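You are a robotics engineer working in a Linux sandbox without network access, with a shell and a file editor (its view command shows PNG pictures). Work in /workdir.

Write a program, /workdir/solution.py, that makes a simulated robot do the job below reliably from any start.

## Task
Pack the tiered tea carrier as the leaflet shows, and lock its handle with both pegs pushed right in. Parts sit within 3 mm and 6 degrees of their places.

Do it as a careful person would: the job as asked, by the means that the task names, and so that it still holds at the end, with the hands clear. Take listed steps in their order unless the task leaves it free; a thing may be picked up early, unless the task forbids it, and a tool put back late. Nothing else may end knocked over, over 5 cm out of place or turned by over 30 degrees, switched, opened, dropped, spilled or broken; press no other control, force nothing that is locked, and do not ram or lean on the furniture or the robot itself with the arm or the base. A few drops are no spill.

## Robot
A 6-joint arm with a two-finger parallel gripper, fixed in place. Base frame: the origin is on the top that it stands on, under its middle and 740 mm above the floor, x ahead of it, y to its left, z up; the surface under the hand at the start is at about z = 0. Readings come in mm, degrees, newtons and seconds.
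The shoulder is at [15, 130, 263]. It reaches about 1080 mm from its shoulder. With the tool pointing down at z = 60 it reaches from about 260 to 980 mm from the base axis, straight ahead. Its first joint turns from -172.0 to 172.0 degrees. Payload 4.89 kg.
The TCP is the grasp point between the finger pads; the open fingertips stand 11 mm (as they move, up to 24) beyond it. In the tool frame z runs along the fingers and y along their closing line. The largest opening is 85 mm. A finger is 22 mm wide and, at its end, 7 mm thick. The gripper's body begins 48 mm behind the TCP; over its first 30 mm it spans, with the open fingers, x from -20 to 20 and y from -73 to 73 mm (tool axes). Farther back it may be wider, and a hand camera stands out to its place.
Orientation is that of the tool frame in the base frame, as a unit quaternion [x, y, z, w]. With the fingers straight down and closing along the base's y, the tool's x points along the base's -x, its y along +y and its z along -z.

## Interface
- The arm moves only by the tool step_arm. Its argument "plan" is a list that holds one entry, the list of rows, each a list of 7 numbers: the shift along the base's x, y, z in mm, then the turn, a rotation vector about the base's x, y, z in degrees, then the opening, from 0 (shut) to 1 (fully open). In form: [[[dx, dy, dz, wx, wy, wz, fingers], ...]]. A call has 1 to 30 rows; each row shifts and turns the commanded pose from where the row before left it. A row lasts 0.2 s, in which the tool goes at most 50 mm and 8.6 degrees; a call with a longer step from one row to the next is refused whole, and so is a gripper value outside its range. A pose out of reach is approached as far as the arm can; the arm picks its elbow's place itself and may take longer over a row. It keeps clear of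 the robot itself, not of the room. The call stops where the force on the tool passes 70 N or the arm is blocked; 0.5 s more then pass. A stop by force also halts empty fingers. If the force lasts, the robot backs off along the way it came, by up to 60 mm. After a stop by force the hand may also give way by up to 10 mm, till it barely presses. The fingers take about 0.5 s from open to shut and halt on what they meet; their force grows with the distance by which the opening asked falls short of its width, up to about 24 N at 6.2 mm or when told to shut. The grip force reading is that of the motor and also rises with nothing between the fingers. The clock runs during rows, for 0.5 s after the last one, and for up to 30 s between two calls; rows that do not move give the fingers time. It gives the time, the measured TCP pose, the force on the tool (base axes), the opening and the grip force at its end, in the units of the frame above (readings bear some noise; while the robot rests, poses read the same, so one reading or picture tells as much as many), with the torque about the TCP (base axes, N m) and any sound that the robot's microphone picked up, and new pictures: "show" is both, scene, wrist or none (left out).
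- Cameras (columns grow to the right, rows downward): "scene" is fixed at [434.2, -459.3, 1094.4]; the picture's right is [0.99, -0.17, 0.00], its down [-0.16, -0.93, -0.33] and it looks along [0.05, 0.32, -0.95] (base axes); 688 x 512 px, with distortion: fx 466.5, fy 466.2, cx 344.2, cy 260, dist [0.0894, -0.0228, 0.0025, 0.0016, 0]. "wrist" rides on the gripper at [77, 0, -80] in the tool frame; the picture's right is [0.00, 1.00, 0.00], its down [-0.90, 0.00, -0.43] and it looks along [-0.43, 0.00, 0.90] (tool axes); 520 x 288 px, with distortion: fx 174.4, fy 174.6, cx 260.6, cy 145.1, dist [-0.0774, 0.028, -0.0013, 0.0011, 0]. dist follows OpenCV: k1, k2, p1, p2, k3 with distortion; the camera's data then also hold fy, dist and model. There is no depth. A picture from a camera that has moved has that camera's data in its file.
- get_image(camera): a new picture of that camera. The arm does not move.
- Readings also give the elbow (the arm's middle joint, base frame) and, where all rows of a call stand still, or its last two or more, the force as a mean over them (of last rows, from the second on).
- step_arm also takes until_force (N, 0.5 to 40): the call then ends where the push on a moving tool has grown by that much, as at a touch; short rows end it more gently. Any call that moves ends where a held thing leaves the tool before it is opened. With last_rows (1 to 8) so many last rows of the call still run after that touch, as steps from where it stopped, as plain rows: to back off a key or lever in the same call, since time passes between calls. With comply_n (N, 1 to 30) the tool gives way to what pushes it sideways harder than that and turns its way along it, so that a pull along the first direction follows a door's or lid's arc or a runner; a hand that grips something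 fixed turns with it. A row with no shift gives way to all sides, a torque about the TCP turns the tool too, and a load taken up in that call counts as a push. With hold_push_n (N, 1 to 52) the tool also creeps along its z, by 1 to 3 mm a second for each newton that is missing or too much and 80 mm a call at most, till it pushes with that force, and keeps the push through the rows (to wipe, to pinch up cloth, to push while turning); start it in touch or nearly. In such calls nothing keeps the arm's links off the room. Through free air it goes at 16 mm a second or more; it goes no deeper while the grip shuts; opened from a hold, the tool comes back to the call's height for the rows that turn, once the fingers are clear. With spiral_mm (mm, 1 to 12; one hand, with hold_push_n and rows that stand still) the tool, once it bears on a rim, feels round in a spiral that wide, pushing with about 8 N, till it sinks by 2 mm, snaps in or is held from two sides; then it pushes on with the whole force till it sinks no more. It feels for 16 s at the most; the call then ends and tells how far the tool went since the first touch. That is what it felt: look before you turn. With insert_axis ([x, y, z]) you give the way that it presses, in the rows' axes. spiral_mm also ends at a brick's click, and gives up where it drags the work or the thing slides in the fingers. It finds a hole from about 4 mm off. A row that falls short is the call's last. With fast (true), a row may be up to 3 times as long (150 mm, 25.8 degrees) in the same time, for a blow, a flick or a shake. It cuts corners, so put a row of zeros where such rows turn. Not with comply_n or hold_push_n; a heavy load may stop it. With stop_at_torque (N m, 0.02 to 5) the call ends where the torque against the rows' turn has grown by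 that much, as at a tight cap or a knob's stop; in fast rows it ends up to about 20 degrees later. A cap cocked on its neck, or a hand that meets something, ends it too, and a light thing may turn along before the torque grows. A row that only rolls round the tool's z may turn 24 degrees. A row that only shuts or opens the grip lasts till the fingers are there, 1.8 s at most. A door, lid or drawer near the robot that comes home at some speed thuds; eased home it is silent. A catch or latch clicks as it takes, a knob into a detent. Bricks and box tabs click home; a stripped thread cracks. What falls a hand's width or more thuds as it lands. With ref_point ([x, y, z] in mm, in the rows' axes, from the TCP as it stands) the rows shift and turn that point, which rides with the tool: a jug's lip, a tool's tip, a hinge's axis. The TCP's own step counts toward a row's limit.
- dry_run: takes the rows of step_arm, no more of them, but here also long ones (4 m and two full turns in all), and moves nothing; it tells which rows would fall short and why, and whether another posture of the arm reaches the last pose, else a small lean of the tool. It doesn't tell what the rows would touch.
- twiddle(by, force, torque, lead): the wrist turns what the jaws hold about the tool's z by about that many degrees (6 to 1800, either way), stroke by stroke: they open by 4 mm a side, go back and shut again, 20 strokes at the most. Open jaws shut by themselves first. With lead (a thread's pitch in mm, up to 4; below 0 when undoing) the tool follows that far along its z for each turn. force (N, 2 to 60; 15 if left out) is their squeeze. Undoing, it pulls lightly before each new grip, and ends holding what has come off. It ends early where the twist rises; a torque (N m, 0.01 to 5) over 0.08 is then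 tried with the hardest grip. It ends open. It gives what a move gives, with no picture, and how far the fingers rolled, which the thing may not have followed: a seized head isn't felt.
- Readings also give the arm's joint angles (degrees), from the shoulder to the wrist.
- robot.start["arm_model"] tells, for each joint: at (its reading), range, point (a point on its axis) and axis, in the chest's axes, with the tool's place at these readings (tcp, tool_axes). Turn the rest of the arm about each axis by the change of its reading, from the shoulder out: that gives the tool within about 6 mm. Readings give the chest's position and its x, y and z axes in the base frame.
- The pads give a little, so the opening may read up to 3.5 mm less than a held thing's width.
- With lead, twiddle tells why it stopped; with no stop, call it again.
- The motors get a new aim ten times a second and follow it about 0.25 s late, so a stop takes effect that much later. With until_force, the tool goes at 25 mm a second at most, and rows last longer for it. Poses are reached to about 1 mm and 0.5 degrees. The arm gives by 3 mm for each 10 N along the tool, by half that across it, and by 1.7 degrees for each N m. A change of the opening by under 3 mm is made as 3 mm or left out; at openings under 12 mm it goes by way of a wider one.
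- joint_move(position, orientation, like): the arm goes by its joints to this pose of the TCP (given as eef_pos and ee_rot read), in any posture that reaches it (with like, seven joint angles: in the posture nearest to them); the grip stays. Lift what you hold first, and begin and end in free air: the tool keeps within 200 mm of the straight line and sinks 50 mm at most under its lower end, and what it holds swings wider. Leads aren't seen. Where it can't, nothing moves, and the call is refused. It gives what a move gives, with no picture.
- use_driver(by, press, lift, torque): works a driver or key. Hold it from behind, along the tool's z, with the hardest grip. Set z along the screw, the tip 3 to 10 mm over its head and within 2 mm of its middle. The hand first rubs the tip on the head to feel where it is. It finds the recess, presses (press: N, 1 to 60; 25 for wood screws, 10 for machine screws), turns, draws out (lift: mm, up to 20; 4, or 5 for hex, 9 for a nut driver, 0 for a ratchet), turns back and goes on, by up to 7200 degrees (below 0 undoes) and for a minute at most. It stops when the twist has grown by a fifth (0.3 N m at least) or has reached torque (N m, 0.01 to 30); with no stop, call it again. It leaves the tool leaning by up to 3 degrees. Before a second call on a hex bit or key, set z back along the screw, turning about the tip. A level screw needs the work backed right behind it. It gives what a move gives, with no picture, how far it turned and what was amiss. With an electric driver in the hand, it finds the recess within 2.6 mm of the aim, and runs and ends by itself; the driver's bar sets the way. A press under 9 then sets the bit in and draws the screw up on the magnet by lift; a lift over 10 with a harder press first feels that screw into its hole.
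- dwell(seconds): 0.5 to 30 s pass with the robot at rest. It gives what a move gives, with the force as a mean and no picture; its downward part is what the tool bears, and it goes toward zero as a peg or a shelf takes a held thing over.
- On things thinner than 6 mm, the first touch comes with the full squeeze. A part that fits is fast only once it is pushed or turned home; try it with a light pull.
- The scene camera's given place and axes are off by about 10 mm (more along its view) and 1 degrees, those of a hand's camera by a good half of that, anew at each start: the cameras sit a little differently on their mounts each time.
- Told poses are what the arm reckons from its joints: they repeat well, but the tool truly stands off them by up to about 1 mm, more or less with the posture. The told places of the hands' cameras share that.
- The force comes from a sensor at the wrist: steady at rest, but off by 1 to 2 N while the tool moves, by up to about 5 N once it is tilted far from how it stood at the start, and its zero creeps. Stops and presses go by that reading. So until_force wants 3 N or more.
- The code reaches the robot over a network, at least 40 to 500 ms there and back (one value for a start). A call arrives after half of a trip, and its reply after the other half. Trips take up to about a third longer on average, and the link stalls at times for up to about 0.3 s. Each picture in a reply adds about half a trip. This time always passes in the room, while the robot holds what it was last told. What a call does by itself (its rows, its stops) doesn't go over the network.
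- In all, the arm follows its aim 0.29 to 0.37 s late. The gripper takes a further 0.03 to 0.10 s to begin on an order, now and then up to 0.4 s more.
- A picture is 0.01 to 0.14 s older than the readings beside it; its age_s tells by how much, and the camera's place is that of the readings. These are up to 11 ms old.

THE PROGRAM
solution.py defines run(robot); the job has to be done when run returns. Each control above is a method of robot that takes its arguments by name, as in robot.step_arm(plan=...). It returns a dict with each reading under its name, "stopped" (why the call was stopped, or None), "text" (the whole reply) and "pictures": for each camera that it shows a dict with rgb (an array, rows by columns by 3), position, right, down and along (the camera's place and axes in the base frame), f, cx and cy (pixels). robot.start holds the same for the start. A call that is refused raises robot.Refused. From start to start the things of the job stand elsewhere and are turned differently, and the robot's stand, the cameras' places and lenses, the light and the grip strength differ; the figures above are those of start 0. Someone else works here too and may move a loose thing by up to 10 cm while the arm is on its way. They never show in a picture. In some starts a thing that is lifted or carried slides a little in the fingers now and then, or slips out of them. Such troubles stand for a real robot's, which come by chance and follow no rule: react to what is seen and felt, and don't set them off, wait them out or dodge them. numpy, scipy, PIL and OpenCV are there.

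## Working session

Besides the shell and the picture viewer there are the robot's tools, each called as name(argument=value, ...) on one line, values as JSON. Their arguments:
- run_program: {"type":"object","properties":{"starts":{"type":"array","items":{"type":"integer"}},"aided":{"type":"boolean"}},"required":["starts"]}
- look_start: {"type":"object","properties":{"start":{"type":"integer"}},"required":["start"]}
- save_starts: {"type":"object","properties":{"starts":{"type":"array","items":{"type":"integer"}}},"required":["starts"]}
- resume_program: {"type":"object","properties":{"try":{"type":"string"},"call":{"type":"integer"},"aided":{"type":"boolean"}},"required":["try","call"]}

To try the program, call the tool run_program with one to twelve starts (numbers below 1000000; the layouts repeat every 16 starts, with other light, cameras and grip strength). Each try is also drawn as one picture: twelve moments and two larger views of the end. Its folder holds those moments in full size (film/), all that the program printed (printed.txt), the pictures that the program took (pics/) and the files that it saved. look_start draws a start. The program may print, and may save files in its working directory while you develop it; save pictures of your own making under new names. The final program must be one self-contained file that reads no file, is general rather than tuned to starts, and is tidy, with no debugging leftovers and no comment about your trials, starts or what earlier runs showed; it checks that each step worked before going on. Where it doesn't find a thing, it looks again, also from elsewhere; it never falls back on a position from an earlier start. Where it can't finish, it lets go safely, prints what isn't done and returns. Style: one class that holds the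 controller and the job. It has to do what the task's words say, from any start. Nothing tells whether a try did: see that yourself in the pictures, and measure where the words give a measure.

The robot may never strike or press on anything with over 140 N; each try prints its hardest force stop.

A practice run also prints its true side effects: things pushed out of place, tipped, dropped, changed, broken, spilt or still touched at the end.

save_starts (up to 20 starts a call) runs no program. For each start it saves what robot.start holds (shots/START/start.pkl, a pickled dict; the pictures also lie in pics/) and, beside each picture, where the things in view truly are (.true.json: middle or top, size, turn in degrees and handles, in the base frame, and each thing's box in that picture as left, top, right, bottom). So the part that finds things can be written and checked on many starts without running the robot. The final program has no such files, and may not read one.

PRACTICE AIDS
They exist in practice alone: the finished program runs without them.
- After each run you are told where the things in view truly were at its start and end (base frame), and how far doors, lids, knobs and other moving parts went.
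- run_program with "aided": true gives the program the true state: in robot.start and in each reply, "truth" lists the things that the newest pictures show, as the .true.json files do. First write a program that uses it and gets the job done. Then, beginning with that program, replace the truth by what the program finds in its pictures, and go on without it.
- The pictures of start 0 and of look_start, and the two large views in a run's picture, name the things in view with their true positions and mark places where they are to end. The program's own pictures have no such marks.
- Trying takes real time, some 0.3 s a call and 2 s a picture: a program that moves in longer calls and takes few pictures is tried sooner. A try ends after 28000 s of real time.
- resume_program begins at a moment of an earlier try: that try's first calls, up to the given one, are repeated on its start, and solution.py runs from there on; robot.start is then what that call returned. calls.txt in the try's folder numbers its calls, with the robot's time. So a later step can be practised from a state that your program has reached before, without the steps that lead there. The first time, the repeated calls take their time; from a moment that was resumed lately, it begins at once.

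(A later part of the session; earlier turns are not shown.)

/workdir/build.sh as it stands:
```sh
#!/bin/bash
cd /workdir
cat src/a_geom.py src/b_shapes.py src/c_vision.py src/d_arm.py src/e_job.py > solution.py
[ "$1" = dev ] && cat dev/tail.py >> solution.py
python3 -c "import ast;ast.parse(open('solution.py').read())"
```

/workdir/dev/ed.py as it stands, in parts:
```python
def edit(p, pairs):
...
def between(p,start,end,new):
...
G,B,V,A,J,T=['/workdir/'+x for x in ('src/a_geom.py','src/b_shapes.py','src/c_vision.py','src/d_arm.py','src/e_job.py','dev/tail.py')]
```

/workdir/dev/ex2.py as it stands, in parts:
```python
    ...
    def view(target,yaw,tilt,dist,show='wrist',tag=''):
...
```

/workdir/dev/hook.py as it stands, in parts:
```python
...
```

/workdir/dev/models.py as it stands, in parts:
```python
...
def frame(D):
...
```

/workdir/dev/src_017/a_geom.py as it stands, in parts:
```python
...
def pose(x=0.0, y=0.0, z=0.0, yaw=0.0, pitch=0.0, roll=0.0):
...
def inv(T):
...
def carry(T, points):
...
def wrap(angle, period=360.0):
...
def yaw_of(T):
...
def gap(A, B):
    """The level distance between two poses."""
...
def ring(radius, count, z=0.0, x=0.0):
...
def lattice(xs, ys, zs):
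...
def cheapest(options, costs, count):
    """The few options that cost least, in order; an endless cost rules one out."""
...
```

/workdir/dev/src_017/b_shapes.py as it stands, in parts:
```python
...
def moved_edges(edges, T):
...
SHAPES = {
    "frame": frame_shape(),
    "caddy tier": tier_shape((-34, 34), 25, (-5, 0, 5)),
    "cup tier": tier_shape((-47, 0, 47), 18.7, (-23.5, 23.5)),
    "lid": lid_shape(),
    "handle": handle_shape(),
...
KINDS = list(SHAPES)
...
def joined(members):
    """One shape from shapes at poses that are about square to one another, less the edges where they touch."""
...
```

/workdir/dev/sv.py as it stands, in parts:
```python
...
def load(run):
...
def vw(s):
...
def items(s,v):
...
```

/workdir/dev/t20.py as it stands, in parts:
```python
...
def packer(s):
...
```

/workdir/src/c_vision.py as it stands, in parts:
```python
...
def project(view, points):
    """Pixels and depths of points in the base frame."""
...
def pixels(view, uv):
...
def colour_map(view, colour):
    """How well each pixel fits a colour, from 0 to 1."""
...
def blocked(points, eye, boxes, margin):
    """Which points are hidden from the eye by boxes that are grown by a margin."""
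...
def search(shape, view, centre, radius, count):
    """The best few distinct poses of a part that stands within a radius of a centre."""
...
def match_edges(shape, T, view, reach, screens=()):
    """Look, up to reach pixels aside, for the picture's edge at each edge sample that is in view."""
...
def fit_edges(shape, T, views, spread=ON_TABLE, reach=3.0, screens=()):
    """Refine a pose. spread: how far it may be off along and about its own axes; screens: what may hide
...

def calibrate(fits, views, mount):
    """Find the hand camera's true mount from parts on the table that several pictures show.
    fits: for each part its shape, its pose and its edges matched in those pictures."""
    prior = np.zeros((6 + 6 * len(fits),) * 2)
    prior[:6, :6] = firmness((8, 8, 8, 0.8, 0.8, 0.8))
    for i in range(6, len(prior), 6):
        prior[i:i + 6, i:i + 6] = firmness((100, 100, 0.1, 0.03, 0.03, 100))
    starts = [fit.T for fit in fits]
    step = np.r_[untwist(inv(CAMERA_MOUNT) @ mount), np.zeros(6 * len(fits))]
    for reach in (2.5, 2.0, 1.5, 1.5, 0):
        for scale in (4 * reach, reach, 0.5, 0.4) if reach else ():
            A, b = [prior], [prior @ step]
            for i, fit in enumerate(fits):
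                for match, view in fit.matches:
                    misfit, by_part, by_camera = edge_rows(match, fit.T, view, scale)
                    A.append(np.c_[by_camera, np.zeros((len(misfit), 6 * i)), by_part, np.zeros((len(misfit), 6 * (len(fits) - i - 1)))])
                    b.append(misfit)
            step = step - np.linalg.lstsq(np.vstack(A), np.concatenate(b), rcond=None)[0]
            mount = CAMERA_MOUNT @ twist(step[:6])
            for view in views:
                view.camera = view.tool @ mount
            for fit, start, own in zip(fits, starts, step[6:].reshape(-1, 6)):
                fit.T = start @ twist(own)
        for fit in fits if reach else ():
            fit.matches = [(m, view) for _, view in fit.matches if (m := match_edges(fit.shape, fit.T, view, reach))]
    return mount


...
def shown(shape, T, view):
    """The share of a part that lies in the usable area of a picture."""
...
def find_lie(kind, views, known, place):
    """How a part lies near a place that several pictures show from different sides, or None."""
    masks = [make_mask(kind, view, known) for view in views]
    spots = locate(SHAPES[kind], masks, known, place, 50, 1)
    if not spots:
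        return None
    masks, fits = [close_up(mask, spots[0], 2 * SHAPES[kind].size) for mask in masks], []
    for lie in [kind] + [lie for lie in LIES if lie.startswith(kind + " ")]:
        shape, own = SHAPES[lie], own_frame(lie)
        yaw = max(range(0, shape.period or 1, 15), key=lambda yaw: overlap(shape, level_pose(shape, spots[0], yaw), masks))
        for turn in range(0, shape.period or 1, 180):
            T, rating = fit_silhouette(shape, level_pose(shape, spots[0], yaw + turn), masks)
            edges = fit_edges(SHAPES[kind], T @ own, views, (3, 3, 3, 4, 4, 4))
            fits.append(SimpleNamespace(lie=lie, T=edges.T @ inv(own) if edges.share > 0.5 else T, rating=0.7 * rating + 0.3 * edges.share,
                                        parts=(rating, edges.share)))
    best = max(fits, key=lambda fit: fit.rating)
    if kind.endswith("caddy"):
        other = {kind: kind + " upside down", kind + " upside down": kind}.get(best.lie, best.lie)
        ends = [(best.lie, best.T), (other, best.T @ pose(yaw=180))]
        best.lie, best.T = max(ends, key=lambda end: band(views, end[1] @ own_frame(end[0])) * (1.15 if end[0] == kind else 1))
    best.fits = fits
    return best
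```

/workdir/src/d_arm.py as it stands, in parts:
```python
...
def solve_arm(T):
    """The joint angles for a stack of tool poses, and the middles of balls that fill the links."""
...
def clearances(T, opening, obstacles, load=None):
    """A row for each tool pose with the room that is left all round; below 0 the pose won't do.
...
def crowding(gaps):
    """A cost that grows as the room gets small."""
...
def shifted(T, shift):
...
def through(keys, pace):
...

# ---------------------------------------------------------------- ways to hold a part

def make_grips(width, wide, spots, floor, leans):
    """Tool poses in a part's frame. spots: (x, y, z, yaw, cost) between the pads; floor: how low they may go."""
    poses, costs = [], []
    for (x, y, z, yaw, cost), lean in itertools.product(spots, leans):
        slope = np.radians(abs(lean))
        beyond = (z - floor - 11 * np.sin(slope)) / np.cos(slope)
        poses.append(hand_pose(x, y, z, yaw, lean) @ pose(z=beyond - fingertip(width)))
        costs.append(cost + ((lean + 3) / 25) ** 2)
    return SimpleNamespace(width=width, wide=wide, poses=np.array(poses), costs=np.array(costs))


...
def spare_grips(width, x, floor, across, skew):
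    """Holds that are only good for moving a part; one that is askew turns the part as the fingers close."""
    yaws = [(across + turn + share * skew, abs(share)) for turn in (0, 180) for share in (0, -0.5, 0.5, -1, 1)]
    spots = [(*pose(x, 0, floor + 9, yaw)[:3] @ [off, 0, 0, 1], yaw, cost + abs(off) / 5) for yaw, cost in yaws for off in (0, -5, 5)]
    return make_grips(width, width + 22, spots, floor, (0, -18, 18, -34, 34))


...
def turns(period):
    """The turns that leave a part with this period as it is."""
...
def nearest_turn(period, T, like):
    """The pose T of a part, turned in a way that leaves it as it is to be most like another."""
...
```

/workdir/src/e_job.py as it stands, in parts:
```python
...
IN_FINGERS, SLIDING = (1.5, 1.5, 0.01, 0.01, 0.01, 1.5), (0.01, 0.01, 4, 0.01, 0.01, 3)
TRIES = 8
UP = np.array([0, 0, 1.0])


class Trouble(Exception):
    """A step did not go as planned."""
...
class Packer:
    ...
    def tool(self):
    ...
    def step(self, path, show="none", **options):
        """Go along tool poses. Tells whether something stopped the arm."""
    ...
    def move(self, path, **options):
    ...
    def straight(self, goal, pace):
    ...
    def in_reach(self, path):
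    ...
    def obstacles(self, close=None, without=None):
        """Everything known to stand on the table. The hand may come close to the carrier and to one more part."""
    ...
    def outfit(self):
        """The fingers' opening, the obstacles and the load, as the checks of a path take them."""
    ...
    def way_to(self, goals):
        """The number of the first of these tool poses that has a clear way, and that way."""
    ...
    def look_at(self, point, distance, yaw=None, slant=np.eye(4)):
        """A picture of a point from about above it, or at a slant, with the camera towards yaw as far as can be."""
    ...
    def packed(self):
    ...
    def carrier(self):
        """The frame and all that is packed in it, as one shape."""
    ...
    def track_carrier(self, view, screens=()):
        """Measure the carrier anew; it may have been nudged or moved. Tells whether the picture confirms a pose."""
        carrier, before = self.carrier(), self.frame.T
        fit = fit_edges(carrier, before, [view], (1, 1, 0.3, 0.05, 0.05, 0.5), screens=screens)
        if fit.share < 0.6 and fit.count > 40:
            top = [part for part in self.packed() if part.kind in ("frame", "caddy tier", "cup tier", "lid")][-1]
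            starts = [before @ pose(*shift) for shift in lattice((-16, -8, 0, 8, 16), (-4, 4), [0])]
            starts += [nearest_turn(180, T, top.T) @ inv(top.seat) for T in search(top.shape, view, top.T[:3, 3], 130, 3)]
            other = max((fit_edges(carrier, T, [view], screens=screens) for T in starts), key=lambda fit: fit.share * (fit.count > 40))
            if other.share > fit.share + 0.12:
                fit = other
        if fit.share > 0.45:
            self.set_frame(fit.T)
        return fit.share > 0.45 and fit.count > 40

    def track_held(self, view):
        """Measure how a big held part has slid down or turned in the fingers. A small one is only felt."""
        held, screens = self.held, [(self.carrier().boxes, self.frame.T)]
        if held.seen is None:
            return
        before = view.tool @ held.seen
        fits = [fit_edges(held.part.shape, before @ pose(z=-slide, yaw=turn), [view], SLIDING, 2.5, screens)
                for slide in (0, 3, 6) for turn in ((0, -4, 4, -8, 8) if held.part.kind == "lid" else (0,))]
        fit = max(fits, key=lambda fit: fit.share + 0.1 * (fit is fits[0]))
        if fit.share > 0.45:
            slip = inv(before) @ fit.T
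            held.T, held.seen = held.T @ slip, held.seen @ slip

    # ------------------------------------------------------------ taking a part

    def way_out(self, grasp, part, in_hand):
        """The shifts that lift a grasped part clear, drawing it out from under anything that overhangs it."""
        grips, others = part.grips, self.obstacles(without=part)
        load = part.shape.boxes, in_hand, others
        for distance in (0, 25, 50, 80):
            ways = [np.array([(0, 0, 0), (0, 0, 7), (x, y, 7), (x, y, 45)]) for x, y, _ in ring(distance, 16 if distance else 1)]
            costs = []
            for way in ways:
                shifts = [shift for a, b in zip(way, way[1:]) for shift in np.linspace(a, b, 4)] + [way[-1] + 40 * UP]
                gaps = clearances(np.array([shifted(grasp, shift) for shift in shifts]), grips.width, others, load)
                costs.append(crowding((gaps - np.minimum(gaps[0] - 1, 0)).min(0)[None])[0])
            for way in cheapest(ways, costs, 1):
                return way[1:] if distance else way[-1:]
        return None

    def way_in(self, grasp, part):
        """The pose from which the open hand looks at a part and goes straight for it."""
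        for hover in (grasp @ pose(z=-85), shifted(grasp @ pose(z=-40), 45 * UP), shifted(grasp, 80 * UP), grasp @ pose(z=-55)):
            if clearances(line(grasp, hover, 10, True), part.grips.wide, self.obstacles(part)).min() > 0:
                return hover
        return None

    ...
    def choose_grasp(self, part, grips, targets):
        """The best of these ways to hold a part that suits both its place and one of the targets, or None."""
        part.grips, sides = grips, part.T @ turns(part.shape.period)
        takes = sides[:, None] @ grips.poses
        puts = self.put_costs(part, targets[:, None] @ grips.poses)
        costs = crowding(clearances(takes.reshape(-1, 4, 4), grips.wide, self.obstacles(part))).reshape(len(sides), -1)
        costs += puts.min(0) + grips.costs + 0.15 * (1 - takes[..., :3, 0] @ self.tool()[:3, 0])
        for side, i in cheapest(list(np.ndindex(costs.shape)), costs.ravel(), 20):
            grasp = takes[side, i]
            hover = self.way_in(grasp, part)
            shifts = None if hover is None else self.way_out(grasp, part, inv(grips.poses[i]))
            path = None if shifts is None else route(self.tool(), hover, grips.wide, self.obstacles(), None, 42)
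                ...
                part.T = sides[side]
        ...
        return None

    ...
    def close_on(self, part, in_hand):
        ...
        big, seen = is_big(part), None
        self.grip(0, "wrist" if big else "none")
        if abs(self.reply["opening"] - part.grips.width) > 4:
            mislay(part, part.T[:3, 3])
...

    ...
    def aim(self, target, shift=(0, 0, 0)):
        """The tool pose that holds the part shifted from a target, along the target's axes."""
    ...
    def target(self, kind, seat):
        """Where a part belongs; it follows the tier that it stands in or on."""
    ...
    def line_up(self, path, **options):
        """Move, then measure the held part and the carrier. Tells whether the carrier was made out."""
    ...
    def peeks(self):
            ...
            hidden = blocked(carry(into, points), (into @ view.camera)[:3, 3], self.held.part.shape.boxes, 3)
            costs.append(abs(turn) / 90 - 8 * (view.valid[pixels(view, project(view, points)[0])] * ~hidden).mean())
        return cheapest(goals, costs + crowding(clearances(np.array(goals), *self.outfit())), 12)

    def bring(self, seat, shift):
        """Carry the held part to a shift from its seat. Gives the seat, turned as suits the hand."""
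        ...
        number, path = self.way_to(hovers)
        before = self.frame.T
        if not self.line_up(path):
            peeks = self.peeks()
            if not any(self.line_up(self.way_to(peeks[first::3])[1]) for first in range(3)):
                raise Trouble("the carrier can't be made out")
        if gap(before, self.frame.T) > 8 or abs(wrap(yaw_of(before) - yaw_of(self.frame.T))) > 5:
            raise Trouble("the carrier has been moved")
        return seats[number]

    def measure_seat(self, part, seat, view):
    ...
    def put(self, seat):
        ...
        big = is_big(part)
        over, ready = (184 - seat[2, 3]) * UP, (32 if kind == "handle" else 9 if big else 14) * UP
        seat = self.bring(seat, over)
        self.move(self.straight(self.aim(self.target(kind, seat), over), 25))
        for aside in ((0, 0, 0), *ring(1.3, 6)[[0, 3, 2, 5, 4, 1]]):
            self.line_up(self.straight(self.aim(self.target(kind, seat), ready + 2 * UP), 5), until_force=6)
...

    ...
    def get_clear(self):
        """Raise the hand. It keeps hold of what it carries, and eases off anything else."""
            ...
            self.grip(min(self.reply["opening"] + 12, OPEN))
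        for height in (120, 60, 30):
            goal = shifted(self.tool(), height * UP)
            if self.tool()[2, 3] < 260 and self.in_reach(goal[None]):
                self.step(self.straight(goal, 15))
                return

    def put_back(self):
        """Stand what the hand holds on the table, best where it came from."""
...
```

```bash
cd /workdir/dev && export OMP_NUM_THREADS=1 OPENBLAS_NUM_THREADS=1 && cat > t39.py <<'E'
from t29 import *
def search_stack(members, view, T):
    eye = carry(inv(T), view.camera[None, :3, 3])[0]
    boxes, skin = joined(members).boxes, []
    for shape, seat in members:
        edges = moved_edges(shape.edges[::2], seat)
        points = np.vstack([edges[:, :3] - 3 * edges[:, 6:9], edges[:, :3] - 3 * edges[:, 9:12]])
        skin.append((np.maximum.reduce([colour_map(view, colour) for colour in shape.colours]), points[~blocked(points, eye, boxes, -0.45)]))
    def score(poses):
        at = [(tint, pixels(view, project(view, carry(poses.astype(np.float32), points.astype(np.float32)))[0])) for tint, points in skin]
        return sum(tint[p].sum(1) for tint, p in at) / (sum(view.valid[p].sum(1) for _, p in at) + 30)
    def best(T, reach, cell, turn, step):
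        shifts = np.tile(np.eye(4), (len(range(-reach, reach + 1, cell)) ** 2, 1, 1))
        shifts[:, :3, 3] = lattice(*[range(-reach, reach + 1, cell)] * 2, [0])
        poses = np.array([shifts @ T @ pose(yaw=yaw) for yaw in np.arange(-turn, turn + 0.1, step)])
        return cheapest(poses.reshape(-1, 4, 4), -np.concatenate([score(some) for some in poses]), 3)
    return [best(S, 8, 2, 6, 1.5)[0] for S in best(T, 112, 8, 42, 7)]
rng=np.random.default_rng(0)
def test(S,s,true,tag):
    p=packer(s); v=vw(s); car=p.carrier()
    sh=shown(car,true,v)
    if sh<0.4: return
    t0=time.time()
    c=search_stack([(q.shape,q.seat) for q in p.packed()],v,p.frame.T if tag=='a' else true@pose(*rng.uniform(-60,60,2),0,rng.uniform(-30,30)))
    t1=time.time()-t0
    ft=fit_edges(car,true,[v]); f=max((fit_edges(car,T,[v]) for T in c),key=lambda f:f.share)
    print(s['call'],len(p.packed()),s['held'] and s['held'][0],round(sh,2),'true',round(ft.share,2),'|',np.round((inv(ft.T)@c[0])[:2,3]).tolist(),round(yaw_of(inv(ft.T)@c[0])),'->',np.round((inv(ft.T)@f.T)[:2,3]).tolist(),round(f.share,2),round(t1,1))
if __name__=='__main__':
  S=load('020_start6')
  for s in S:
    if 597<=s['call']<=682: test(S,s,pose(527,342,0,46),'a')
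  for s in S[12:140:4]:
    if s['call']<570 and s['parts'][0][1] is not None and not 90<s['call']<100: test(S,s,s['parts'][0][1],'b')
E
python3 t39.py
```

```text
597 11 None 0.95 true 0.4 | [80.0, 46.0] 61 -> [47.0, 42.0] 0.25 1.1
599 11 None 0.87 true 0.73 | [-0.0, 11.0] 0 -> [-1.0, 10.0] 0.24 0.3
601 11 None 0.79 true 0.71 | [-4.0, 8.0] 2 -> [0.0, 1.0] 0.7 0.3
603 11 None 0.83 true 0.76 | [5.0, 10.0] -2 -> [5.0, 11.0] 0.45 0.3
605 11 None 0.51 true 0.89 | [1.0, 27.0] -1 -> [-0.0, 22.0] 0.56 1.0
627 11 None 0.71 true 0.96 | [2.0, -14.0] 2 -> [-1.0, -17.0] 0.11 0.3
631 11 None 0.46 true 0.91 | [4.0, -48.0] 0 -> [12.0, -30.0] 0.36 0.5
645 11 peg 0.43 true 0.56 | [-1.0, -1.0] 1 -> [0.0, -0.0] 0.59 0.2
645 11 peg 0.43 true 0.56 | [-1.0, -1.0] 1 -> [0.0, -0.0] 0.59 0.2
647 11 peg 0.89 true 0.44 | [-12.0, 5.0] 0 -> [-10.0, 4.0] 0.38 0.3
649 11 peg 0.86 true 0.51 | [2.0, -18.0] -1 -> [4.0, -20.0] 0.15 0.3
651 11 peg 0.96 true 0.67 | [-7.0, 16.0] -12 -> [5.0, -8.0] 0.19 0.1
655 11 peg 0.43 true 0.52 | [-8.0, -24.0] 21 -> [0.0, -0.0] 0.52 0.2
655 11 peg 0.43 true 0.52 | [-8.0, -24.0] 21 -> [0.0, -0.0] 0.52 0.2
657 11 peg 0.89 true 0.43 | [-19.0, 5.0] 1 -> [-5.0, 5.0] 0.22 0.3
659 11 peg 0.85 true 0.52 | [0.0, -19.0] -1 -> [0.0, -19.0] 0.06 0.3
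661 11 peg 0.97 true 0.71 | [-8.0, 18.0] -12 -> [-7.0, 18.0] 0.22 0.1
675 11 None 0.65 true 0.7 | [2.0, 5.0] -3 -> [1.0, 10.0] 0.33 0.4
677 11 None 0.6 true 0.74 | [-2.0, 6.0] 2 -> [-0.0, 0.0] 0.73 0.3
679 11 None 0.63 true 0.77 | [6.0, 10.0] -2 -> [1.0, 14.0] 0.64 0.4
681 11 None 0.48 true 0.96 | [4.0, 14.0] 3 -> [0.0, 2.0] 0.96 0.8
36 1 caddy tier 0.99 true 0.67 | [131.0, 22.0] 19 -> [-0.0, 8.0] 0.27 0.2
65 2 None 0.96 true 0.92 | [3.0, 1.0] 0 -> [0.0, 0.0] 0.92 0.2
76 3 yellow caddy 0.9 true 0.54 | [-1.0, 6.0] 4 -> [-1.0, 4.0] 0.34 0.2
122 4 cup tier 0.95 true 0.25 | [-72.0, 14.0] -37 -> [-64.0, 1.0] 0.08 0.2
130 4 cup tier 0.96 true 0.24 | [-23.0, 1.0] -4 -> [-22.0, 2.0] 0.14 0.2
141 5 None 0.46 true 0.89 | [1.0, 15.0] 1 -> [0.0, 13.0] 0.37 0.3
156 5 None 1.0 true 0.93 | [9.0, -25.0] 17 -> [-0.0, -0.0] 0.95 0.1
166 6 cup 0.77 true 0.56 | [-5.0, -10.0] -6 -> [-4.0, -5.0] 0.24 0.2
181 7 cup 0.84 true 0.59 | [-42.0, -84.0] 68 -> [-63.0, -65.0] 0.18 0.3
199 8 lid 1.0 true 0.63 | [-0.0, -0.0] -1 -> [-0.0, 0.0] 0.63 0.4
226 9 None 0.97 true 0.44 | [2.0, -3.0] -1 -> [-0.0, -0.0] 0.44 0.2
236 10 peg 0.48 true 0.48 | [52.0, -23.0] -14 -> [33.0, -0.0] 0.24 0.1
247 10 None 1.0 true 0.75 | [5.0, -4.0] 0 -> [0.0, 0.0] 0.74 0.4
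255 10 None 0.59 true 0.61 | [-1.0, -37.0] 1 -> [32.0, -12.0] 0.05 0.2
270 10 None 0.99 true 0.52 | [-1.0, 4.0] 1 -> [0.0, -0.0] 0.51 0.2
280 10 None 1.0 true 0.8 | [1.0, -5.0] -2 -> [-0.0, -0.0] 0.81 0.4
308 10 None 0.72 true 0.62 | [45.0, -13.0] 0 -> [61.0, -11.0] 0.03 0.3
335 10 None 0.44 true 0.94 | [7.0, 9.0] -5 -> [-0.0, 0.0] 0.92 0.4
350 10 None 0.53 true 0.64 | [1.0, 9.0] 0 -> [-1.0, 9.0] 0.25 0.3
396 10 peg 0.48 true 0.5 | [31.0, 18.0] 15 -> [41.0, 1.0] 0.26 0.1
```

```bash
cd /workdir/dev && export OMP_NUM_THREADS=1 OPENBLAS_NUM_THREADS=1 && cat > t40.py <<'E'
from t29 import *
def search_edges(shape, T, view, screens, count):
    """Rough poses of a part near T: those at which most of its outline falls on edges that run the same way."""
    across, down = (cv2.Sobel(view.tone, cv2.CV_32F, dx, 1 - dx) for dx in (1, 0))
    angles = np.radians(np.arange(0, 180, 15))
    slopes = np.array([np.linalg.norm(np.cos(a) * down - np.sin(a) * across, axis=2) for a in angles])
    lines = (slopes / 0.8).clip(0, 1) * (slopes > 0.93 * slopes.max(0)) * view.valid
    lines = np.array([cv2.blur(cv2.dilate(image, np.ones((3, 3), np.uint8)),(3,3)) for image in lines])
    shifts, poses, scores = lattice(*[range(-110, 111, 5)] * 2, [0]), [], []
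    for yaw in range(-42, 43, 3):
        S = T @ pose(yaw=yaw)
        if match := match_edges(shape, S, view, 1):
            bins = np.round(np.degrees(np.arctan2(match.normal[:, 0], -match.normal[:, 1])) / 15).astype(int) % 12
            at = pixels(view, project(view, np.float32(shifts[:, None] + carry(S, match.points[match.outline])))[0])
            scores += list(lines[(bins[match.outline], *at)].sum(1) / (view.valid[at].sum(1) + 20))
            poses += [(shift, S) for shift in shifts]
    return [shifted(S, shift) for shift, S in cheapest(poses, -np.array(scores), count)]
rng=np.random.default_rng(0); tot=[0,0]
def test(S,s,true,tag):
    p=packer(s); v=vw(s); car=p.carrier()
    sh=shown(car,true,v)
    if sh<0.4: return
    scr=[(SHAPES[s['held'][0]].boxes,v.tool@s['held'][1])] if s['held'] else []
    t0=time.time()
    c=search_edges(car,p.frame.T if tag=='a' else true@pose(*rng.uniform(-60,60,2),0,rng.uniform(-30,30)),v,scr,8)
    if not c: return
    t1=time.time()-t0
    ft=fit_edges(car,true,[v],screens=scr); f=max((fit_edges(car,T,[v],screens=scr) for T in c),key=lambda f:f.share*(f.count>40))
    ok=gap(ft.T,f.T)<2; tot[0]+=ok; tot[1]+=1
    if not ok: print(s['call'],len(p.packed()),s['held'] and s['held'][0],round(sh,2),'true',round(ft.share,2),ft.count.round(),'|',np.round((inv(ft.T)@c[0])[:2,3]).tolist(),round(yaw_of(inv(ft.T)@c[0])),'->',np.round((inv(ft.T)@f.T)[:2,3]).tolist(),round(f.share,2),f.count.round(),round(t1,1))
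if __name__=='__main__':
  S=load('020_start6')
  for s in S:
    if 597<=s['call']<=682: test(S,s,pose(527,342,0,46),'a')
  print(tot)
  for s in S[12:140:4]:
    if s['call']<570 and s['parts'][0][1] is not None and not 90<s['call']<100: test(S,s,s['parts'][0][1],'b')
  print(tot)
E
python3 t40.py
```

```text
599 11 None 0.87 true 0.73 255.0 | [26.0, 150.0] -5 -> [39.0, 141.0] 0.17 82.0 1.9
601 11 None 0.79 true 0.71 217.0 | [19.0, 164.0] 16 -> [37.0, 143.0] 0.36 76.0 1.7
603 11 None 0.83 true 0.76 227.0 | [23.0, 160.0] 13 -> [32.0, 143.0] 0.42 87.0 2.0
605 11 None 0.51 true 0.89 57.0 | [8.0, 21.0] -8 -> [1.0, 47.0] 0.56 74.0 0.6
627 11 None 0.71 true 0.96 147.0 | [37.0, -77.0] -2 -> [39.0, -64.0] 0.34 83.0 1.2
631 11 None 0.46 true 0.91 51.0 | [0.0, -8.0] -2 -> [0.0, -2.0] 0.91 44.0 0.4
645 11 peg 0.43 true 0.56 120.0 | [-91.0, -24.0] 7 -> [-87.0, -22.0] 0.2 45.0 0.8
645 11 peg 0.43 true 0.56 120.0 | [-91.0, -24.0] 7 -> [-87.0, -22.0] 0.2 45.0 0.8
647 11 peg 0.89 true 0.45 140.0 | [-149.0, 25.0] -17 -> [-136.0, 11.0] 0.13 120.0 2.0
649 11 peg 0.86 true 0.51 170.0 | [-144.0, 19.0] 61 -> [-133.0, 7.0] 0.12 79.0 1.6
651 11 peg 0.96 true 0.67 251.0 | [12.0, 158.0] 25 -> [24.0, 150.0] 0.18 65.0 2.0
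655 11 peg 0.43 true 0.52 119.0 | [-91.0, -23.0] 7 -> [-96.0, -28.0] 0.1 27.0 1.1
655 11 peg 0.43 true 0.52 119.0 | [-91.0, -23.0] 7 -> [-96.0, -28.0] 0.1 27.0 1.3
657 11 peg 0.89 true 0.46 140.0 | [-154.0, 28.0] -17 -> [-148.0, 29.0] 0.14 118.0 2.1
659 11 peg 0.85 true 0.52 159.0 | [-127.0, 2.0] 3 -> [-138.0, 12.0] 0.18 69.0 1.9
661 11 peg 0.97 true 0.7 269.0 | [20.0, 166.0] 22 -> [18.0, 157.0] 0.19 56.0 2.0
675 11 None 0.65 true 0.7 127.0 | [3.0, 178.0] 61 -> [37.0, 151.0] 0.26 68.0 1.0
677 11 None 0.6 true 0.74 109.0 | [26.0, 157.0] 31 -> [25.0, 151.0] 0.32 57.0 1.1
679 11 None 0.63 true 0.77 158.0 | [4.0, 178.0] 43 -> [-16.0, 162.0] 0.3 65.0 1.4
[np.int64(2), 21]
65 2 None 0.96 true 0.92 161.0 | [-181.0, 133.0] 58 -> [-171.0, 132.0] 0.1 46.0 1.2
122 4 cup tier 0.95 true 0.0 0.0 | [198.0, -17.0] -54 -> [198.0, -17.0] 0.0 10.0 1.2
130 4 cup tier 0.96 true 0.67 6.0 | [-91.0, -2.0] 11 -> [-80.0, -9.0] 0.12 44.0 1.6
141 5 None 0.46 true 0.89 47.0 | [-70.0, 147.0] 38 -> [-70.0, 147.0] 0.0 0.0 0.6
156 5 None 1.0 true 0.93 156.0 | [-43.0, -138.0] -7 -> [-64.0, -136.0] 0.26 83.0 1.2
166 6 cup 0.77 true 0.61 159.0 | [99.0, -30.0] 48 -> [101.0, -33.0] 0.16 7.0 0.8
181 7 cup 0.84 true 0.86 133.0 | [-115.0, 3.0] 3 -> [-118.0, 10.0] 0.27 47.0 1.1
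226 9 None 0.97 true 0.44 137.0 | [70.0, 127.0] -31 -> [60.0, 109.0] 0.16 56.0 0.9
236 10 peg 0.48 true 0.54 122.0 | [130.0, 6.0] -5 -> [130.0, 6.0] 0.0 0.0 0.9
247 10 None 1.0 true 0.75 289.0 | [52.0, 193.0] 2 -> [52.0, 193.0] 0.0 53.0 3.5
255 10 None 0.59 true 0.61 162.0 | [108.0, -1.0] -26 -> [112.0, -2.0] 0.15 66.0 1.3
308 10 None 0.72 true 0.62 162.0 | [-4.0, -59.0] 11 -> [-2.0, -58.0] 0.17 111.0 2.3
335 10 None 0.44 true 0.94 81.0 | [11.0, 182.0] 3 -> [11.0, 180.0] 0.31 33.0 0.7
350 10 None 0.53 true 0.64 111.0 | [8.0, 89.0] 0 -> [-5.0, 64.0] 0.26 48.0 1.9
396 10 peg 0.48 true 0.54 123.0 | [134.0, 18.0] 15 -> [134.0, 18.0] 0.0 0.0 0.7
[np.int64(7), 41]
```

```bash
cd /workdir/dev && export OMP_NUM_THREADS=1 OPENBLAS_NUM_THREADS=1 && python3 - <<'E'
s=open('t40.py').read()
s=s.replace("cv2.Sobel(view.tone, cv2.CV_32F, dx, 1 - dx)","cv2.Sobel(cv2.GaussianBlur(view.rgb,(0,0),0.8), cv2.CV_32F, dx, 1 - dx) / np.exp(view.table[2])")
s=s.replace("lines = (slopes / 0.8).clip(0, 1) * (slopes > 0.93 * slopes.max(0)) * view.valid","lines = (slopes / 0.5 - 0.3).clip(0, 1) * (slopes > 0.95 * slopes.max(0)) * view.valid")
s=s.replace("np.array([cv2.blur(cv2.dilate(image, np.ones((3, 3), np.uint8)),(3,3)) for image in lines])","np.array([cv2.blur(image,(3,3)) for image in lines])")
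s=s.replace("(view.valid[at].sum(1) + 20)","(view.valid[at].sum(1) + 0.3*at[0].shape[1]+10)")
open('t40.py','w').write(s)
E
python3 t40.py
```

```text
631 11 None 0.46 true 0.91 51.0 | [1.0, -1.0] 1 -> [0.0, -2.0] 0.91 44.0 0.4
645 11 peg 0.43 true 0.56 120.0 | [-102.0, -27.0] 10 -> [-83.0, -24.0] 0.18 52.0 0.8
645 11 peg 0.43 true 0.56 120.0 | [-102.0, -27.0] 10 -> [-83.0, -24.0] 0.18 52.0 0.8
647 11 peg 0.89 true 0.45 140.0 | [-60.0, 47.0] -2 -> [-20.0, 45.0] 0.26 202.0 2.1
649 11 peg 0.86 true 0.51 170.0 | [-126.0, 8.0] 10 -> [-33.0, 41.0] 0.24 169.0 1.6
655 11 peg 0.43 true 0.52 119.0 | [-98.0, -16.0] 13 -> [-72.0, 4.0] 0.17 60.0 0.9
655 11 peg 0.43 true 0.52 119.0 | [-98.0, -16.0] 13 -> [-72.0, 4.0] 0.17 60.0 0.8
657 11 peg 0.89 true 0.46 140.0 | [-65.0, 44.0] 1 -> [-58.0, 45.0] 0.22 155.0 2.2
659 11 peg 0.85 true 0.52 159.0 | [-126.0, 9.0] 9 -> [-55.0, 41.0] 0.25 168.0 1.6
677 11 None 0.6 true 0.74 109.0 | [1.0, 2.0] 1 -> [-12.0, 132.0] 0.87 50.0 1.0
[np.int64(11), 21]
122 4 cup tier 0.95 true 0.0 0.0 | [191.0, -15.0] 0 -> [191.0, -15.0] 0.0 9.0 1.2
130 4 cup tier 0.96 true 0.67 6.0 | [-76.0, -11.0] 5 -> [-80.0, -9.0] 0.12 44.0 1.4
236 10 peg 0.48 true 0.54 122.0 | [123.0, 9.0] -8 -> [123.0, 9.0] 0.0 9.0 0.8
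255 10 None 0.59 true 0.61 162.0 | [64.0, 34.0] -2 -> [1.0, -4.0] 0.43 141.0 1.0
396 10 peg 0.48 true 0.54 123.0 | [134.0, 18.0] 15 -> [134.0, 18.0] 0.0 0.0 0.6
[np.int64(26), 41]
```

```bash
cd /workdir/dev && export OMP_NUM_THREADS=1 OPENBLAS_NUM_THREADS=1 && cat > t41.py <<'E'
from t20 import *
import os
res={}
for d in sorted(glob.glob('/workdir/runs/0[12][04789]_start*')):
    if not os.path.exists(d+'/snaps.pkl'): continue
    S=pickle.load(open(d+'/snaps.pkl','rb')); seen=set()
    for s in S:
        if not s.get('held') or s['held'][0] not in KINDS or len(s['held'])<4 or s['held'][3] is None or s['reply']['eef_pos'][2]<90 or s['call'] in seen: continue
        seen.add(s['call'])
        try: p=packer(s)
        except Exception: continue
        v=vw(s); k=s['held'][0]; before=v.tool@s['held'][3]; screens=[(p.carrier().boxes,p.frame.T)]
        fits=[fit_edges(SHAPES[k],before@pose(z=-slide,yaw=turn),[v],SLIDING,2.5,screens) for slide in (0,3,6) for turn in ((0,-4,4) if k=='lid' else (0,))]
        res.setdefault(k,[]).append((round(float(max(f.share for f in fits)),2),d[14:],s['call']))
    del S
for k,r in res.items(): print(k,len(r),sorted(r)[:8])
E
timeout 560 python3 t41.py
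```

```text
caddy tier 79 [(0.58, '014_start15', 30), (0.59, '014_start15', 32), (0.59, '017_start7', 60), (0.6, '017_start7', 66), (0.6, '019_start2', 51), (0.61, '017_start7', 64), (0.63, '014_start6', 30), (0.63, '018_start6', 34)]
green caddy 13 [(0.32, '014_start6', 63), (0.57, '014_start3', 47), (0.65, '014_start4', 48), (0.69, '014_start6', 54), (0.72, '014_start17', 49), (0.73, '014_start5', 47), (0.77, '014_start10', 49), (0.79, '014_start11', 47)]
yellow caddy 12 [(0.65, '014_start17', 66), (0.67, '014_start11', 63), (0.68, '014_start5', 64), (0.75, '014_start4', 65), (0.79, '014_start10', 68), (0.8, '014_start13', 65), (0.8, '014_start8', 67), (0.81, '014_start6', 80)]
cup tier 111 [(0.09, '020_start6', 96), (0.12, '020_start6', 94), (0.17, '020_start6', 103), (0.19, '020_start6', 100), (0.46, '014_start8', 87), (0.46, '020_start6', 134), (0.47, '020_start4', 272), (0.48, '014_start8', 90)]
cup 72 [(0.0, '014_start6', 144), (0.0, '014_start8', 120), (0.21, '014_start14', 118), (0.35, '014_start5', 97), (0.36, '014_start11', 113), (0.38, '014_start5', 115), (0.39, '014_start17', 119), (0.4, '014_start8', 103)]
lid 94 [(0.51, '020_start2', 162), (0.54, '020_start2', 249), (0.55, '020_start2', 153), (0.57, '020_start2', 217), (0.58, '020_start2', 185), (0.61, '014_start17', 163), (0.61, '020_start2', 194), (0.62, '017_start12', 271)]
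handle 47 [(0.42, '014_start5', 165), (0.42, '018_start5', 427), (0.44, '014_start5', 170), (0.45, '014_start5', 167), (0.47, '014_start17', 180), (0.48, '018_start5', 429), (0.53, '014_start17', 182), (0.54, '020_start1', 204)]
peg 44 [(0.39, '014_start8', 192), (0.46, '014_start8', 191), (0.6, '014_start11', 177), (0.68, '014_start10', 222), (0.68, '014_start4', 190), (0.69, '014_start5', 186), (0.7, '014_start13', 210), (0.7, '014_start15', 190)]
```

```bash
cd /workdir && grep -n -B4 -A1 "didn't close" runs/020_start1/log.txt | cut -c1-130 | head -40; python3 - <<'E'
import pickle
S=pickle.load(open('/workdir/runs/020_start1/snaps.pkl','rb'))
print(len(S))
E
cat dev/ed.py
```

```text
189-[384] GRASP peg on its left side 20 None cpu 0.1 t 940.7
190-[385] GRASP peg on its left side 20 ('(34 885 26 -82 0 0)', 1) cpu 0.7 t 940.7
191-[387]  track peg on its left side True (0.0 0.0 0.0) False
192-[388]  track peg on its left side True (0.0 0.0 0.0) False
193:[390] TROUBLE the fingers didn't close on the peg
194-[407]  EXAM peg on its left side 4 r0.75 tilt 90 z -0 | true tilt 90 z 8 err (0 0 1)
--
197-[408] GRASP peg on its left side 20 None cpu 0.1 t 1004.2
198-[409] GRASP peg on its left side 20 ('(34 883 29 98 -18 0)', 1) cpu 0.6 t 1004.2
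199-[410]  track peg on its left side True (0.0 0.0 0.0) False
200-[411]  track peg on its left side True (0.0 0.0 0.0) False
201:[413] TROUBLE the fingers didn't close on the peg
202-[428]  EXAM peg on its left side 4 r0.74 tilt 90 z -0 | true tilt 90 z 8 err (1 0 0)
--
205-[429] GRASP peg on its left side 20 None cpu 0.1 t 1048.8
206-[430] GRASP peg on its left side 20 ('(34 884 29 99 -18 0)', 1) cpu 0.6 t 1048.8
207-[431]  track peg on its left side True (0.0 0.0 0.0) False
208-[432]  track peg on its left side True (0.0 0.0 0.0) False
209:[434] TROUBLE the fingers didn't close on the peg
210-[449]  EXAM peg on its left side 4 r0.73 tilt 90 z -0 | true tilt 90 z 8 err (0 0 0)
--
213-[450] GRASP peg on its left side 20 None cpu 0.1 t 1094.4
214-[451] GRASP peg on its left side 20 ('(34 884 29 99 -18 0)', 1) cpu 0.5 t 1094.4
215-[452]  track peg on its left side True (0.0 0.0 0.0) False
216-[453]  track peg on its left side True (0.0 0.0 0.0) False
217:[455] TROUBLE the fingers didn't close on the peg
218-[470]  EXAM peg on its left side 4 r0.74 tilt 91 z -0 | true tilt 90 z 8 err (-0 1 0)
--
221-[471] GRASP peg on its left side 20 None cpu 0.1 t 1139.2
222-[472] GRASP peg on its left side 20 ('(34 884 29 99 -18 0)', 1) cpu 0.6 t 1139.2
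223-[473]  track peg on its left side True (0.0 0.0 0.0) False
224-[474]  track peg on its left side True (0.0 0.0 0.0) False
225:[476] TROUBLE the fingers didn't close on the peg
226-[491]  EXAM peg on its left side 4 r0.74 tilt 90 z 0 | true tilt 90 z 8 err (-0 1 1)
--
229-[492] GRASP peg on its left side 20 None cpu 0.1 t 1185.2
230-[493] GRASP peg on its left side 20 ('(34 884 29 100 -18 0)', 1) cpu 0.8 t 1185.2
231-[494]  track peg on its left side True (0.0 0.0 0.0) False
232-[495]  track peg on its left side True (0.0 0.0 0.0) False
233:[497] TROUBLE the fingers didn't close on the peg
179
def edit(p, pairs):
    s=open(p).read()
    for a,b in pairs:
        assert s.count(a)==1,(p,s.count(a),a[:70])
        s=s.replace(a,b)
    open(p,'w').write(s)
def between(p,start,end,new):
    s=open(p).read(); i=s.index(start); j=s.index(end,i) if end else len(s)
    open(p,'w').write(s[:i]+new+s[j:])
G,B,V,A,J,T=['/workdir/'+x for x in ('src/a_geom.py','src/b_shapes.py','src/c_vision.py','src/d_arm.py','src/e_job.py','dev/tail.py')]
```

```bash
cd /workdir && cp -r src dev/src_020 && python3 - <<'E'
exec(open('/workdir/dev/ed.py').read())
edit(A,[
('''def make_grips(width, wide, spots, floor, leans):
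    """Tool poses in a part's frame. spots: (x, y, z, yaw, cost) between the pads; floor: how low they may go."""''',
'''def make_grips(width, wide, spots, floor, leans, slack=4):
    """Tool poses in a part's frame. width: of the part between the pads, give or take slack; wide: the opening to go for it;
    spots: (x, y, z, yaw, cost) between the pads; floor: how low they may go."""'''),
("return SimpleNamespace(width=width, wide=wide, poses","return SimpleNamespace(width=width, slack=slack, wide=wide, poses"),
("(0, -18, 18, -34, 34))","(0, -18, 18, -34, 34), 8)"),
('''# ---------------------------------------------------------------- ways to hold a part
''','''def way_out(start, rise, opening, obstacles, load=None):
    """Tool poses that lift the hand and its load, first drawing them out from under anything that overhangs them."""
    for distance in (0, 25, 50, 80):
        ways = [np.array([(0, 0, 0), (0, 0, 7), (x, y, 7), (x, y, rise)]) for x, y, _ in ring(distance, 16 if distance else 1)]
        costs = []
        for way in ways:
            shifts = np.vstack([np.linspace(a, b, 6) for a, b in zip(way, way[1:])] + [way[-1] + (0, 0, 40)])
            gaps = clearances(np.array([shifted(start, shift) for shift in shifts]), opening, obstacles, load)
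            costs.append(crowding((gaps - np.minimum(gaps[0] - 1, 0)).min(0)[None])[0])
        for way in cheapest(ways, costs, 1):
            return way[1:] if distance else way[-1:]
    return None


# ---------------------------------------------------------------- ways to hold a part
'''.replace('Tool poses that lift','The shifts that lift')),
])
edit(V,[
('''            fits.append(SimpleNamespace(lie=lie, T=edges.T @ inv(own) if edges.share > 0.5 else T, rating=0.7 * rating + 0.3 * edges.share,
                                        parts=(rating, edges.share)))
''','''            fits.append(SimpleNamespace(lie=lie, T=edges.T @ inv(own) if edges.share > 0.5 else T, rating=0.7 * rating + 0.3 * edges.share))
'''),
("    best.fits = fits\n",""),
('''def calibrate(fits, views, mount):''','''def search_edges(shape, T, view, screens, count):
    """Rough poses within a hand's width of T: those at which most of the outline falls on edges that run the same way."""
    across, down = (cv2.Sobel(cv2.GaussianBlur(view.rgb, (0, 0), 0.8), cv2.CV_32F, dx, 1 - dx) / np.exp(view.table[2]) for dx in (1, 0))
    slopes = np.array([np.linalg.norm(np.cos(a) * down - np.sin(a) * across, axis=2) for a in np.radians(range(0, 180, 15))])
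    lines = (2 * slopes - 0.3).clip(0, 1) * (slopes > 0.95 * slopes.max(0)) * view.valid
    lines = uniform_filter(lines, (1, 3, 3))
    shifts, options, scores = lattice(*[range(-110, 111, 5)] * 2, [0]), [], []
    for turned in (T @ pose(yaw=yaw) for yaw in range(-42, 43, 3)):
        if match := match_edges(shape, turned, view, 1, screens):
            normal, points = match.normal[match.outline], carry(turned, match.points[match.outline])
            heading = np.round(np.degrees(np.arctan2(normal[:, 0], -normal[:, 1])) / 15).astype(int) % 12
            at = pixels(view, project(view, np.float32(shifts[:, None] + points))[0])
            scores += list(lines[(heading, *at)].sum(1) / (view.valid[at].sum(1) + 0.3 * len(points) + 10))
            options += [(turned, shift) for shift in shifts]
    return [pose(*shift) @ turned for turned, shift in cheapest(options, -np.array(scores), count)]


def calibrate(fits, views, mount):'''),
])
between(J,"    def way_out(self","    def way_in(self","")
edit(J,[
('''            top = [part for part in self.packed() if part.kind in ("frame", "caddy tier", "cup tier", "lid")][-1]
            starts = [before @ pose(*shift) for shift in lattice((-16, -8, 0, 8, 16), (-4, 4), [0])]
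            starts += [nearest_turn(180, T, top.T) @ inv(top.seat) for T in search(top.shape, view, top.T[:3, 3], 130, 3)]
            other = max((fit_edges(carrier, T, [view], screens=screens) for T in starts), key=lambda fit: fit.share * (fit.count > 40))
            if other.share > fit.share + 0.12:
                fit = other
''','''            starts = [before @ pose(*shift) for shift in lattice((-16, -8, 0, 8, 16), (-4, 4), [0])]
            starts += search_edges(carrier, before, view, screens, 8)
            other = max((fit_edges(carrier, T, [view], screens=screens) for T in starts), key=lambda fit: fit.share * min(fit.count, 120))
            if other.share > fit.share + 0.12 and other.count > max(40, 0.6 * min(fit.count, 120)):
                fit = other
'''),
('''        fit = max(fits, key=lambda fit: fit.share + 0.1 * (fit is fits[0]))
        if fit.share > 0.45:
''','''        fit = max(fits, key=lambda fit: fit.share + 0.1 * (fit is fits[0]))
        if fit.share < 0.28:
            self.get_clear()
            self.put_back()
            raise Trouble(f"the {held.part.kind} has slid too far in the fingers")
        if fit.share > 0.45:
'''),
('''        part.grips, sides = grips, part.T @ turns(part.shape.period)
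''','''        part.grips, sides, others = grips, part.T @ turns(part.shape.period), self.obstacles(without=part)
'''),
("self.way_out(grasp, part, inv(grips.poses[i]))","way_out(grasp, 45, grips.width, others, (part.shape.boxes, inv(grips.poses[i]), others))"),
('''abs(self.reply["opening"] - part.grips.width) > 4:''','''abs(self.reply["opening"] - part.grips.width) > part.grips.slack:'''),
('''            costs.append(abs(turn) / 90 - 8 * (view.valid[pixels(view, project(view, points)[0])] * ~hidden).mean())
        return cheapest(goals, costs + crowding(clearances(np.array(goals), *self.outfit())), 12)
''','''            costs.append(-8 * (view.valid[pixels(view, project(view, points)[0])] * ~hidden).mean())
        rolls = solve_arm(np.array([view.tool] + goals)).joints[:, 5]
        return cheapest(goals, costs + np.abs(rolls[1:] - rolls[0]) / 90 + crowding(clearances(np.array(goals), *self.outfit())), 12)

    def peek(self):
        """Measure the carrier from beside it; failing that, put the held part back and look from all round."""
        peeks = self.peeks()
        if any(self.line_up(self.way_to(peeks[first::3])[1]) for first in range(3)):
            return
        self.put_back()
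        any(self.track_carrier(self.look_at(self.frame.T[:3, 3] + 60 * UP, 330, yaw_of(self.frame.T) + turn)) for turn in (45, 135, 225, 315))
        raise Trouble("the carrier can't be made out")
'''),
('''        before = self.frame.T
        if not self.line_up(path):
            peeks = self.peeks()
            if not any(self.line_up(self.way_to(peeks[first::3])[1]) for first in range(3)):
                raise Trouble("the carrier can't be made out")
        if gap(before, self.frame.T) > 8 or abs(wrap(yaw_of(before) - yaw_of(self.frame.T))) > 5:
            raise Trouble("the carrier has been moved")
        return seats[number]
''','''        before = self.frame.T
        if not self.line_up(path):
            self.peek()
        if gap(before, self.frame.T) > 8 or abs(wrap(yaw_of(before) - yaw_of(self.frame.T))) > 5:
            raise Trouble("the carrier has been moved")
        self.move(self.way_to([self.aim(self.target(part.kind, seats[number]), shift)])[1])
        return seats[number]
'''),
('''        over, ready = (184 - seat[2, 3]) * UP, (32 if kind == "handle" else 9 if big else 14) * UP
        seat = self.bring(seat, over)
        self.move(self.straight(self.aim(self.target(kind, seat), over), 25))
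''','''        ready = (32 if kind == "handle" else 9 if big else 14) * UP
        seat = self.bring(seat, (OVER_POSTS - seat[2, 3]) * UP)
'''),
("TRIES = 8\n","TRIES = 8\nOVER_POSTS = 192\n"),
('''        for height in (120, 60, 30):
            goal = shifted(self.tool(), height * UP)
            if self.tool()[2, 3] < 260 and self.in_reach(goal[None]):
                self.step(self.straight(goal, 15))
                return
''','''        start = self.tool()
        for height in (120, 60, 30) if start[2, 3] < 260 else ():
            shifts = way_out(start, height, *self.outfit())
            keys = [shifted(start, shift) for shift in ([height * UP] if shifts is None else shifts)]
            if (shifts is not None or height == 30) and self.in_reach(np.array(keys)):
                self.step(through([start] + keys, 15))
                return
'''),
])
E
grep -n "def route" -A30 src/d_arm.py | head -5; grep -n "way_out" src/*.py dev/tail.py
```

```text
170:def route(A, B, opening, obstacles, load=None, pace=40):
171-    """A clear way from one tool pose to another: up, round the base, and down. None if there is none."""
172-    a, b = polar(A), polar(B)
173-    b[3] = a[3] + wrap(b[3] - a[3])
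174-    ends = clearances(np.array([A, B]), opening, obstacles, load).min(0)
src/d_arm.py:197:def way_out(start, rise, opening, obstacles, load=None):
src/e_job.py:414:            shifts = None if hover is None else way_out(grasp, 45, grips.width, others, (part.shape.boxes, inv(grips.poses[i]), others))
src/e_job.py:719:            shifts = way_out(start, height, *self.outfit())
```

```bash
cd /workdir && python3 - <<'E'
exec(open('/workdir/dev/ed.py').read())
edit(A,[("return way[1:] if distance else way[-1:]","return list(way[1:] if distance else way[-1:])")])
edit(J,[
('''            shifts = way_out(start, height, *self.outfit())
            keys = [shifted(start, shift) for shift in ([height * UP] if shifts is None else shifts)]
            if (shifts is not None or height == 30) and self.in_reach(np.array(keys)):
''','''            keys = [shifted(start, shift) for shift in way_out(start, height, *self.outfit()) or [height * UP]]
            if self.in_reach(np.array(keys)):
''')])
E
rm dev/hook.py; ./build.sh dev && wc solution.py && cd dev && export OMP_NUM_THREADS=1 && python3 - <<'E'
exec(open('t40.py').read().split("def search_edges")[0]); exec("rng=np.random"+open('t40.py').read().split("rng=np.random")[1].split("if __name__")[0])
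S=load('020_start6')
for s in S:
    if s['call'] in (599,601,603,627,651,675,677,679):
        p=packer(s); v=vw(s); t=time.time(); r=p.track_carrier(v); print(s['call'],r,p.frame.T[:2,3].round(),round(yaw_of(p.frame.T)),round(time.time()-t,1))
E
```

```text
  1910  12594 100969 solution.py
599 True [526. 343.] 46 5.9
601 True [527. 344.] 46 4.2
603 True [527. 344.] 46 6.3
627 True [530. 341.] 46 3.5
651 True [527. 342.] 46 5.2
675 True [527. 345.] 46 2.8
677 True [526. 343.] 46 2.6
679 True [528. 345.] 46 3.4
```

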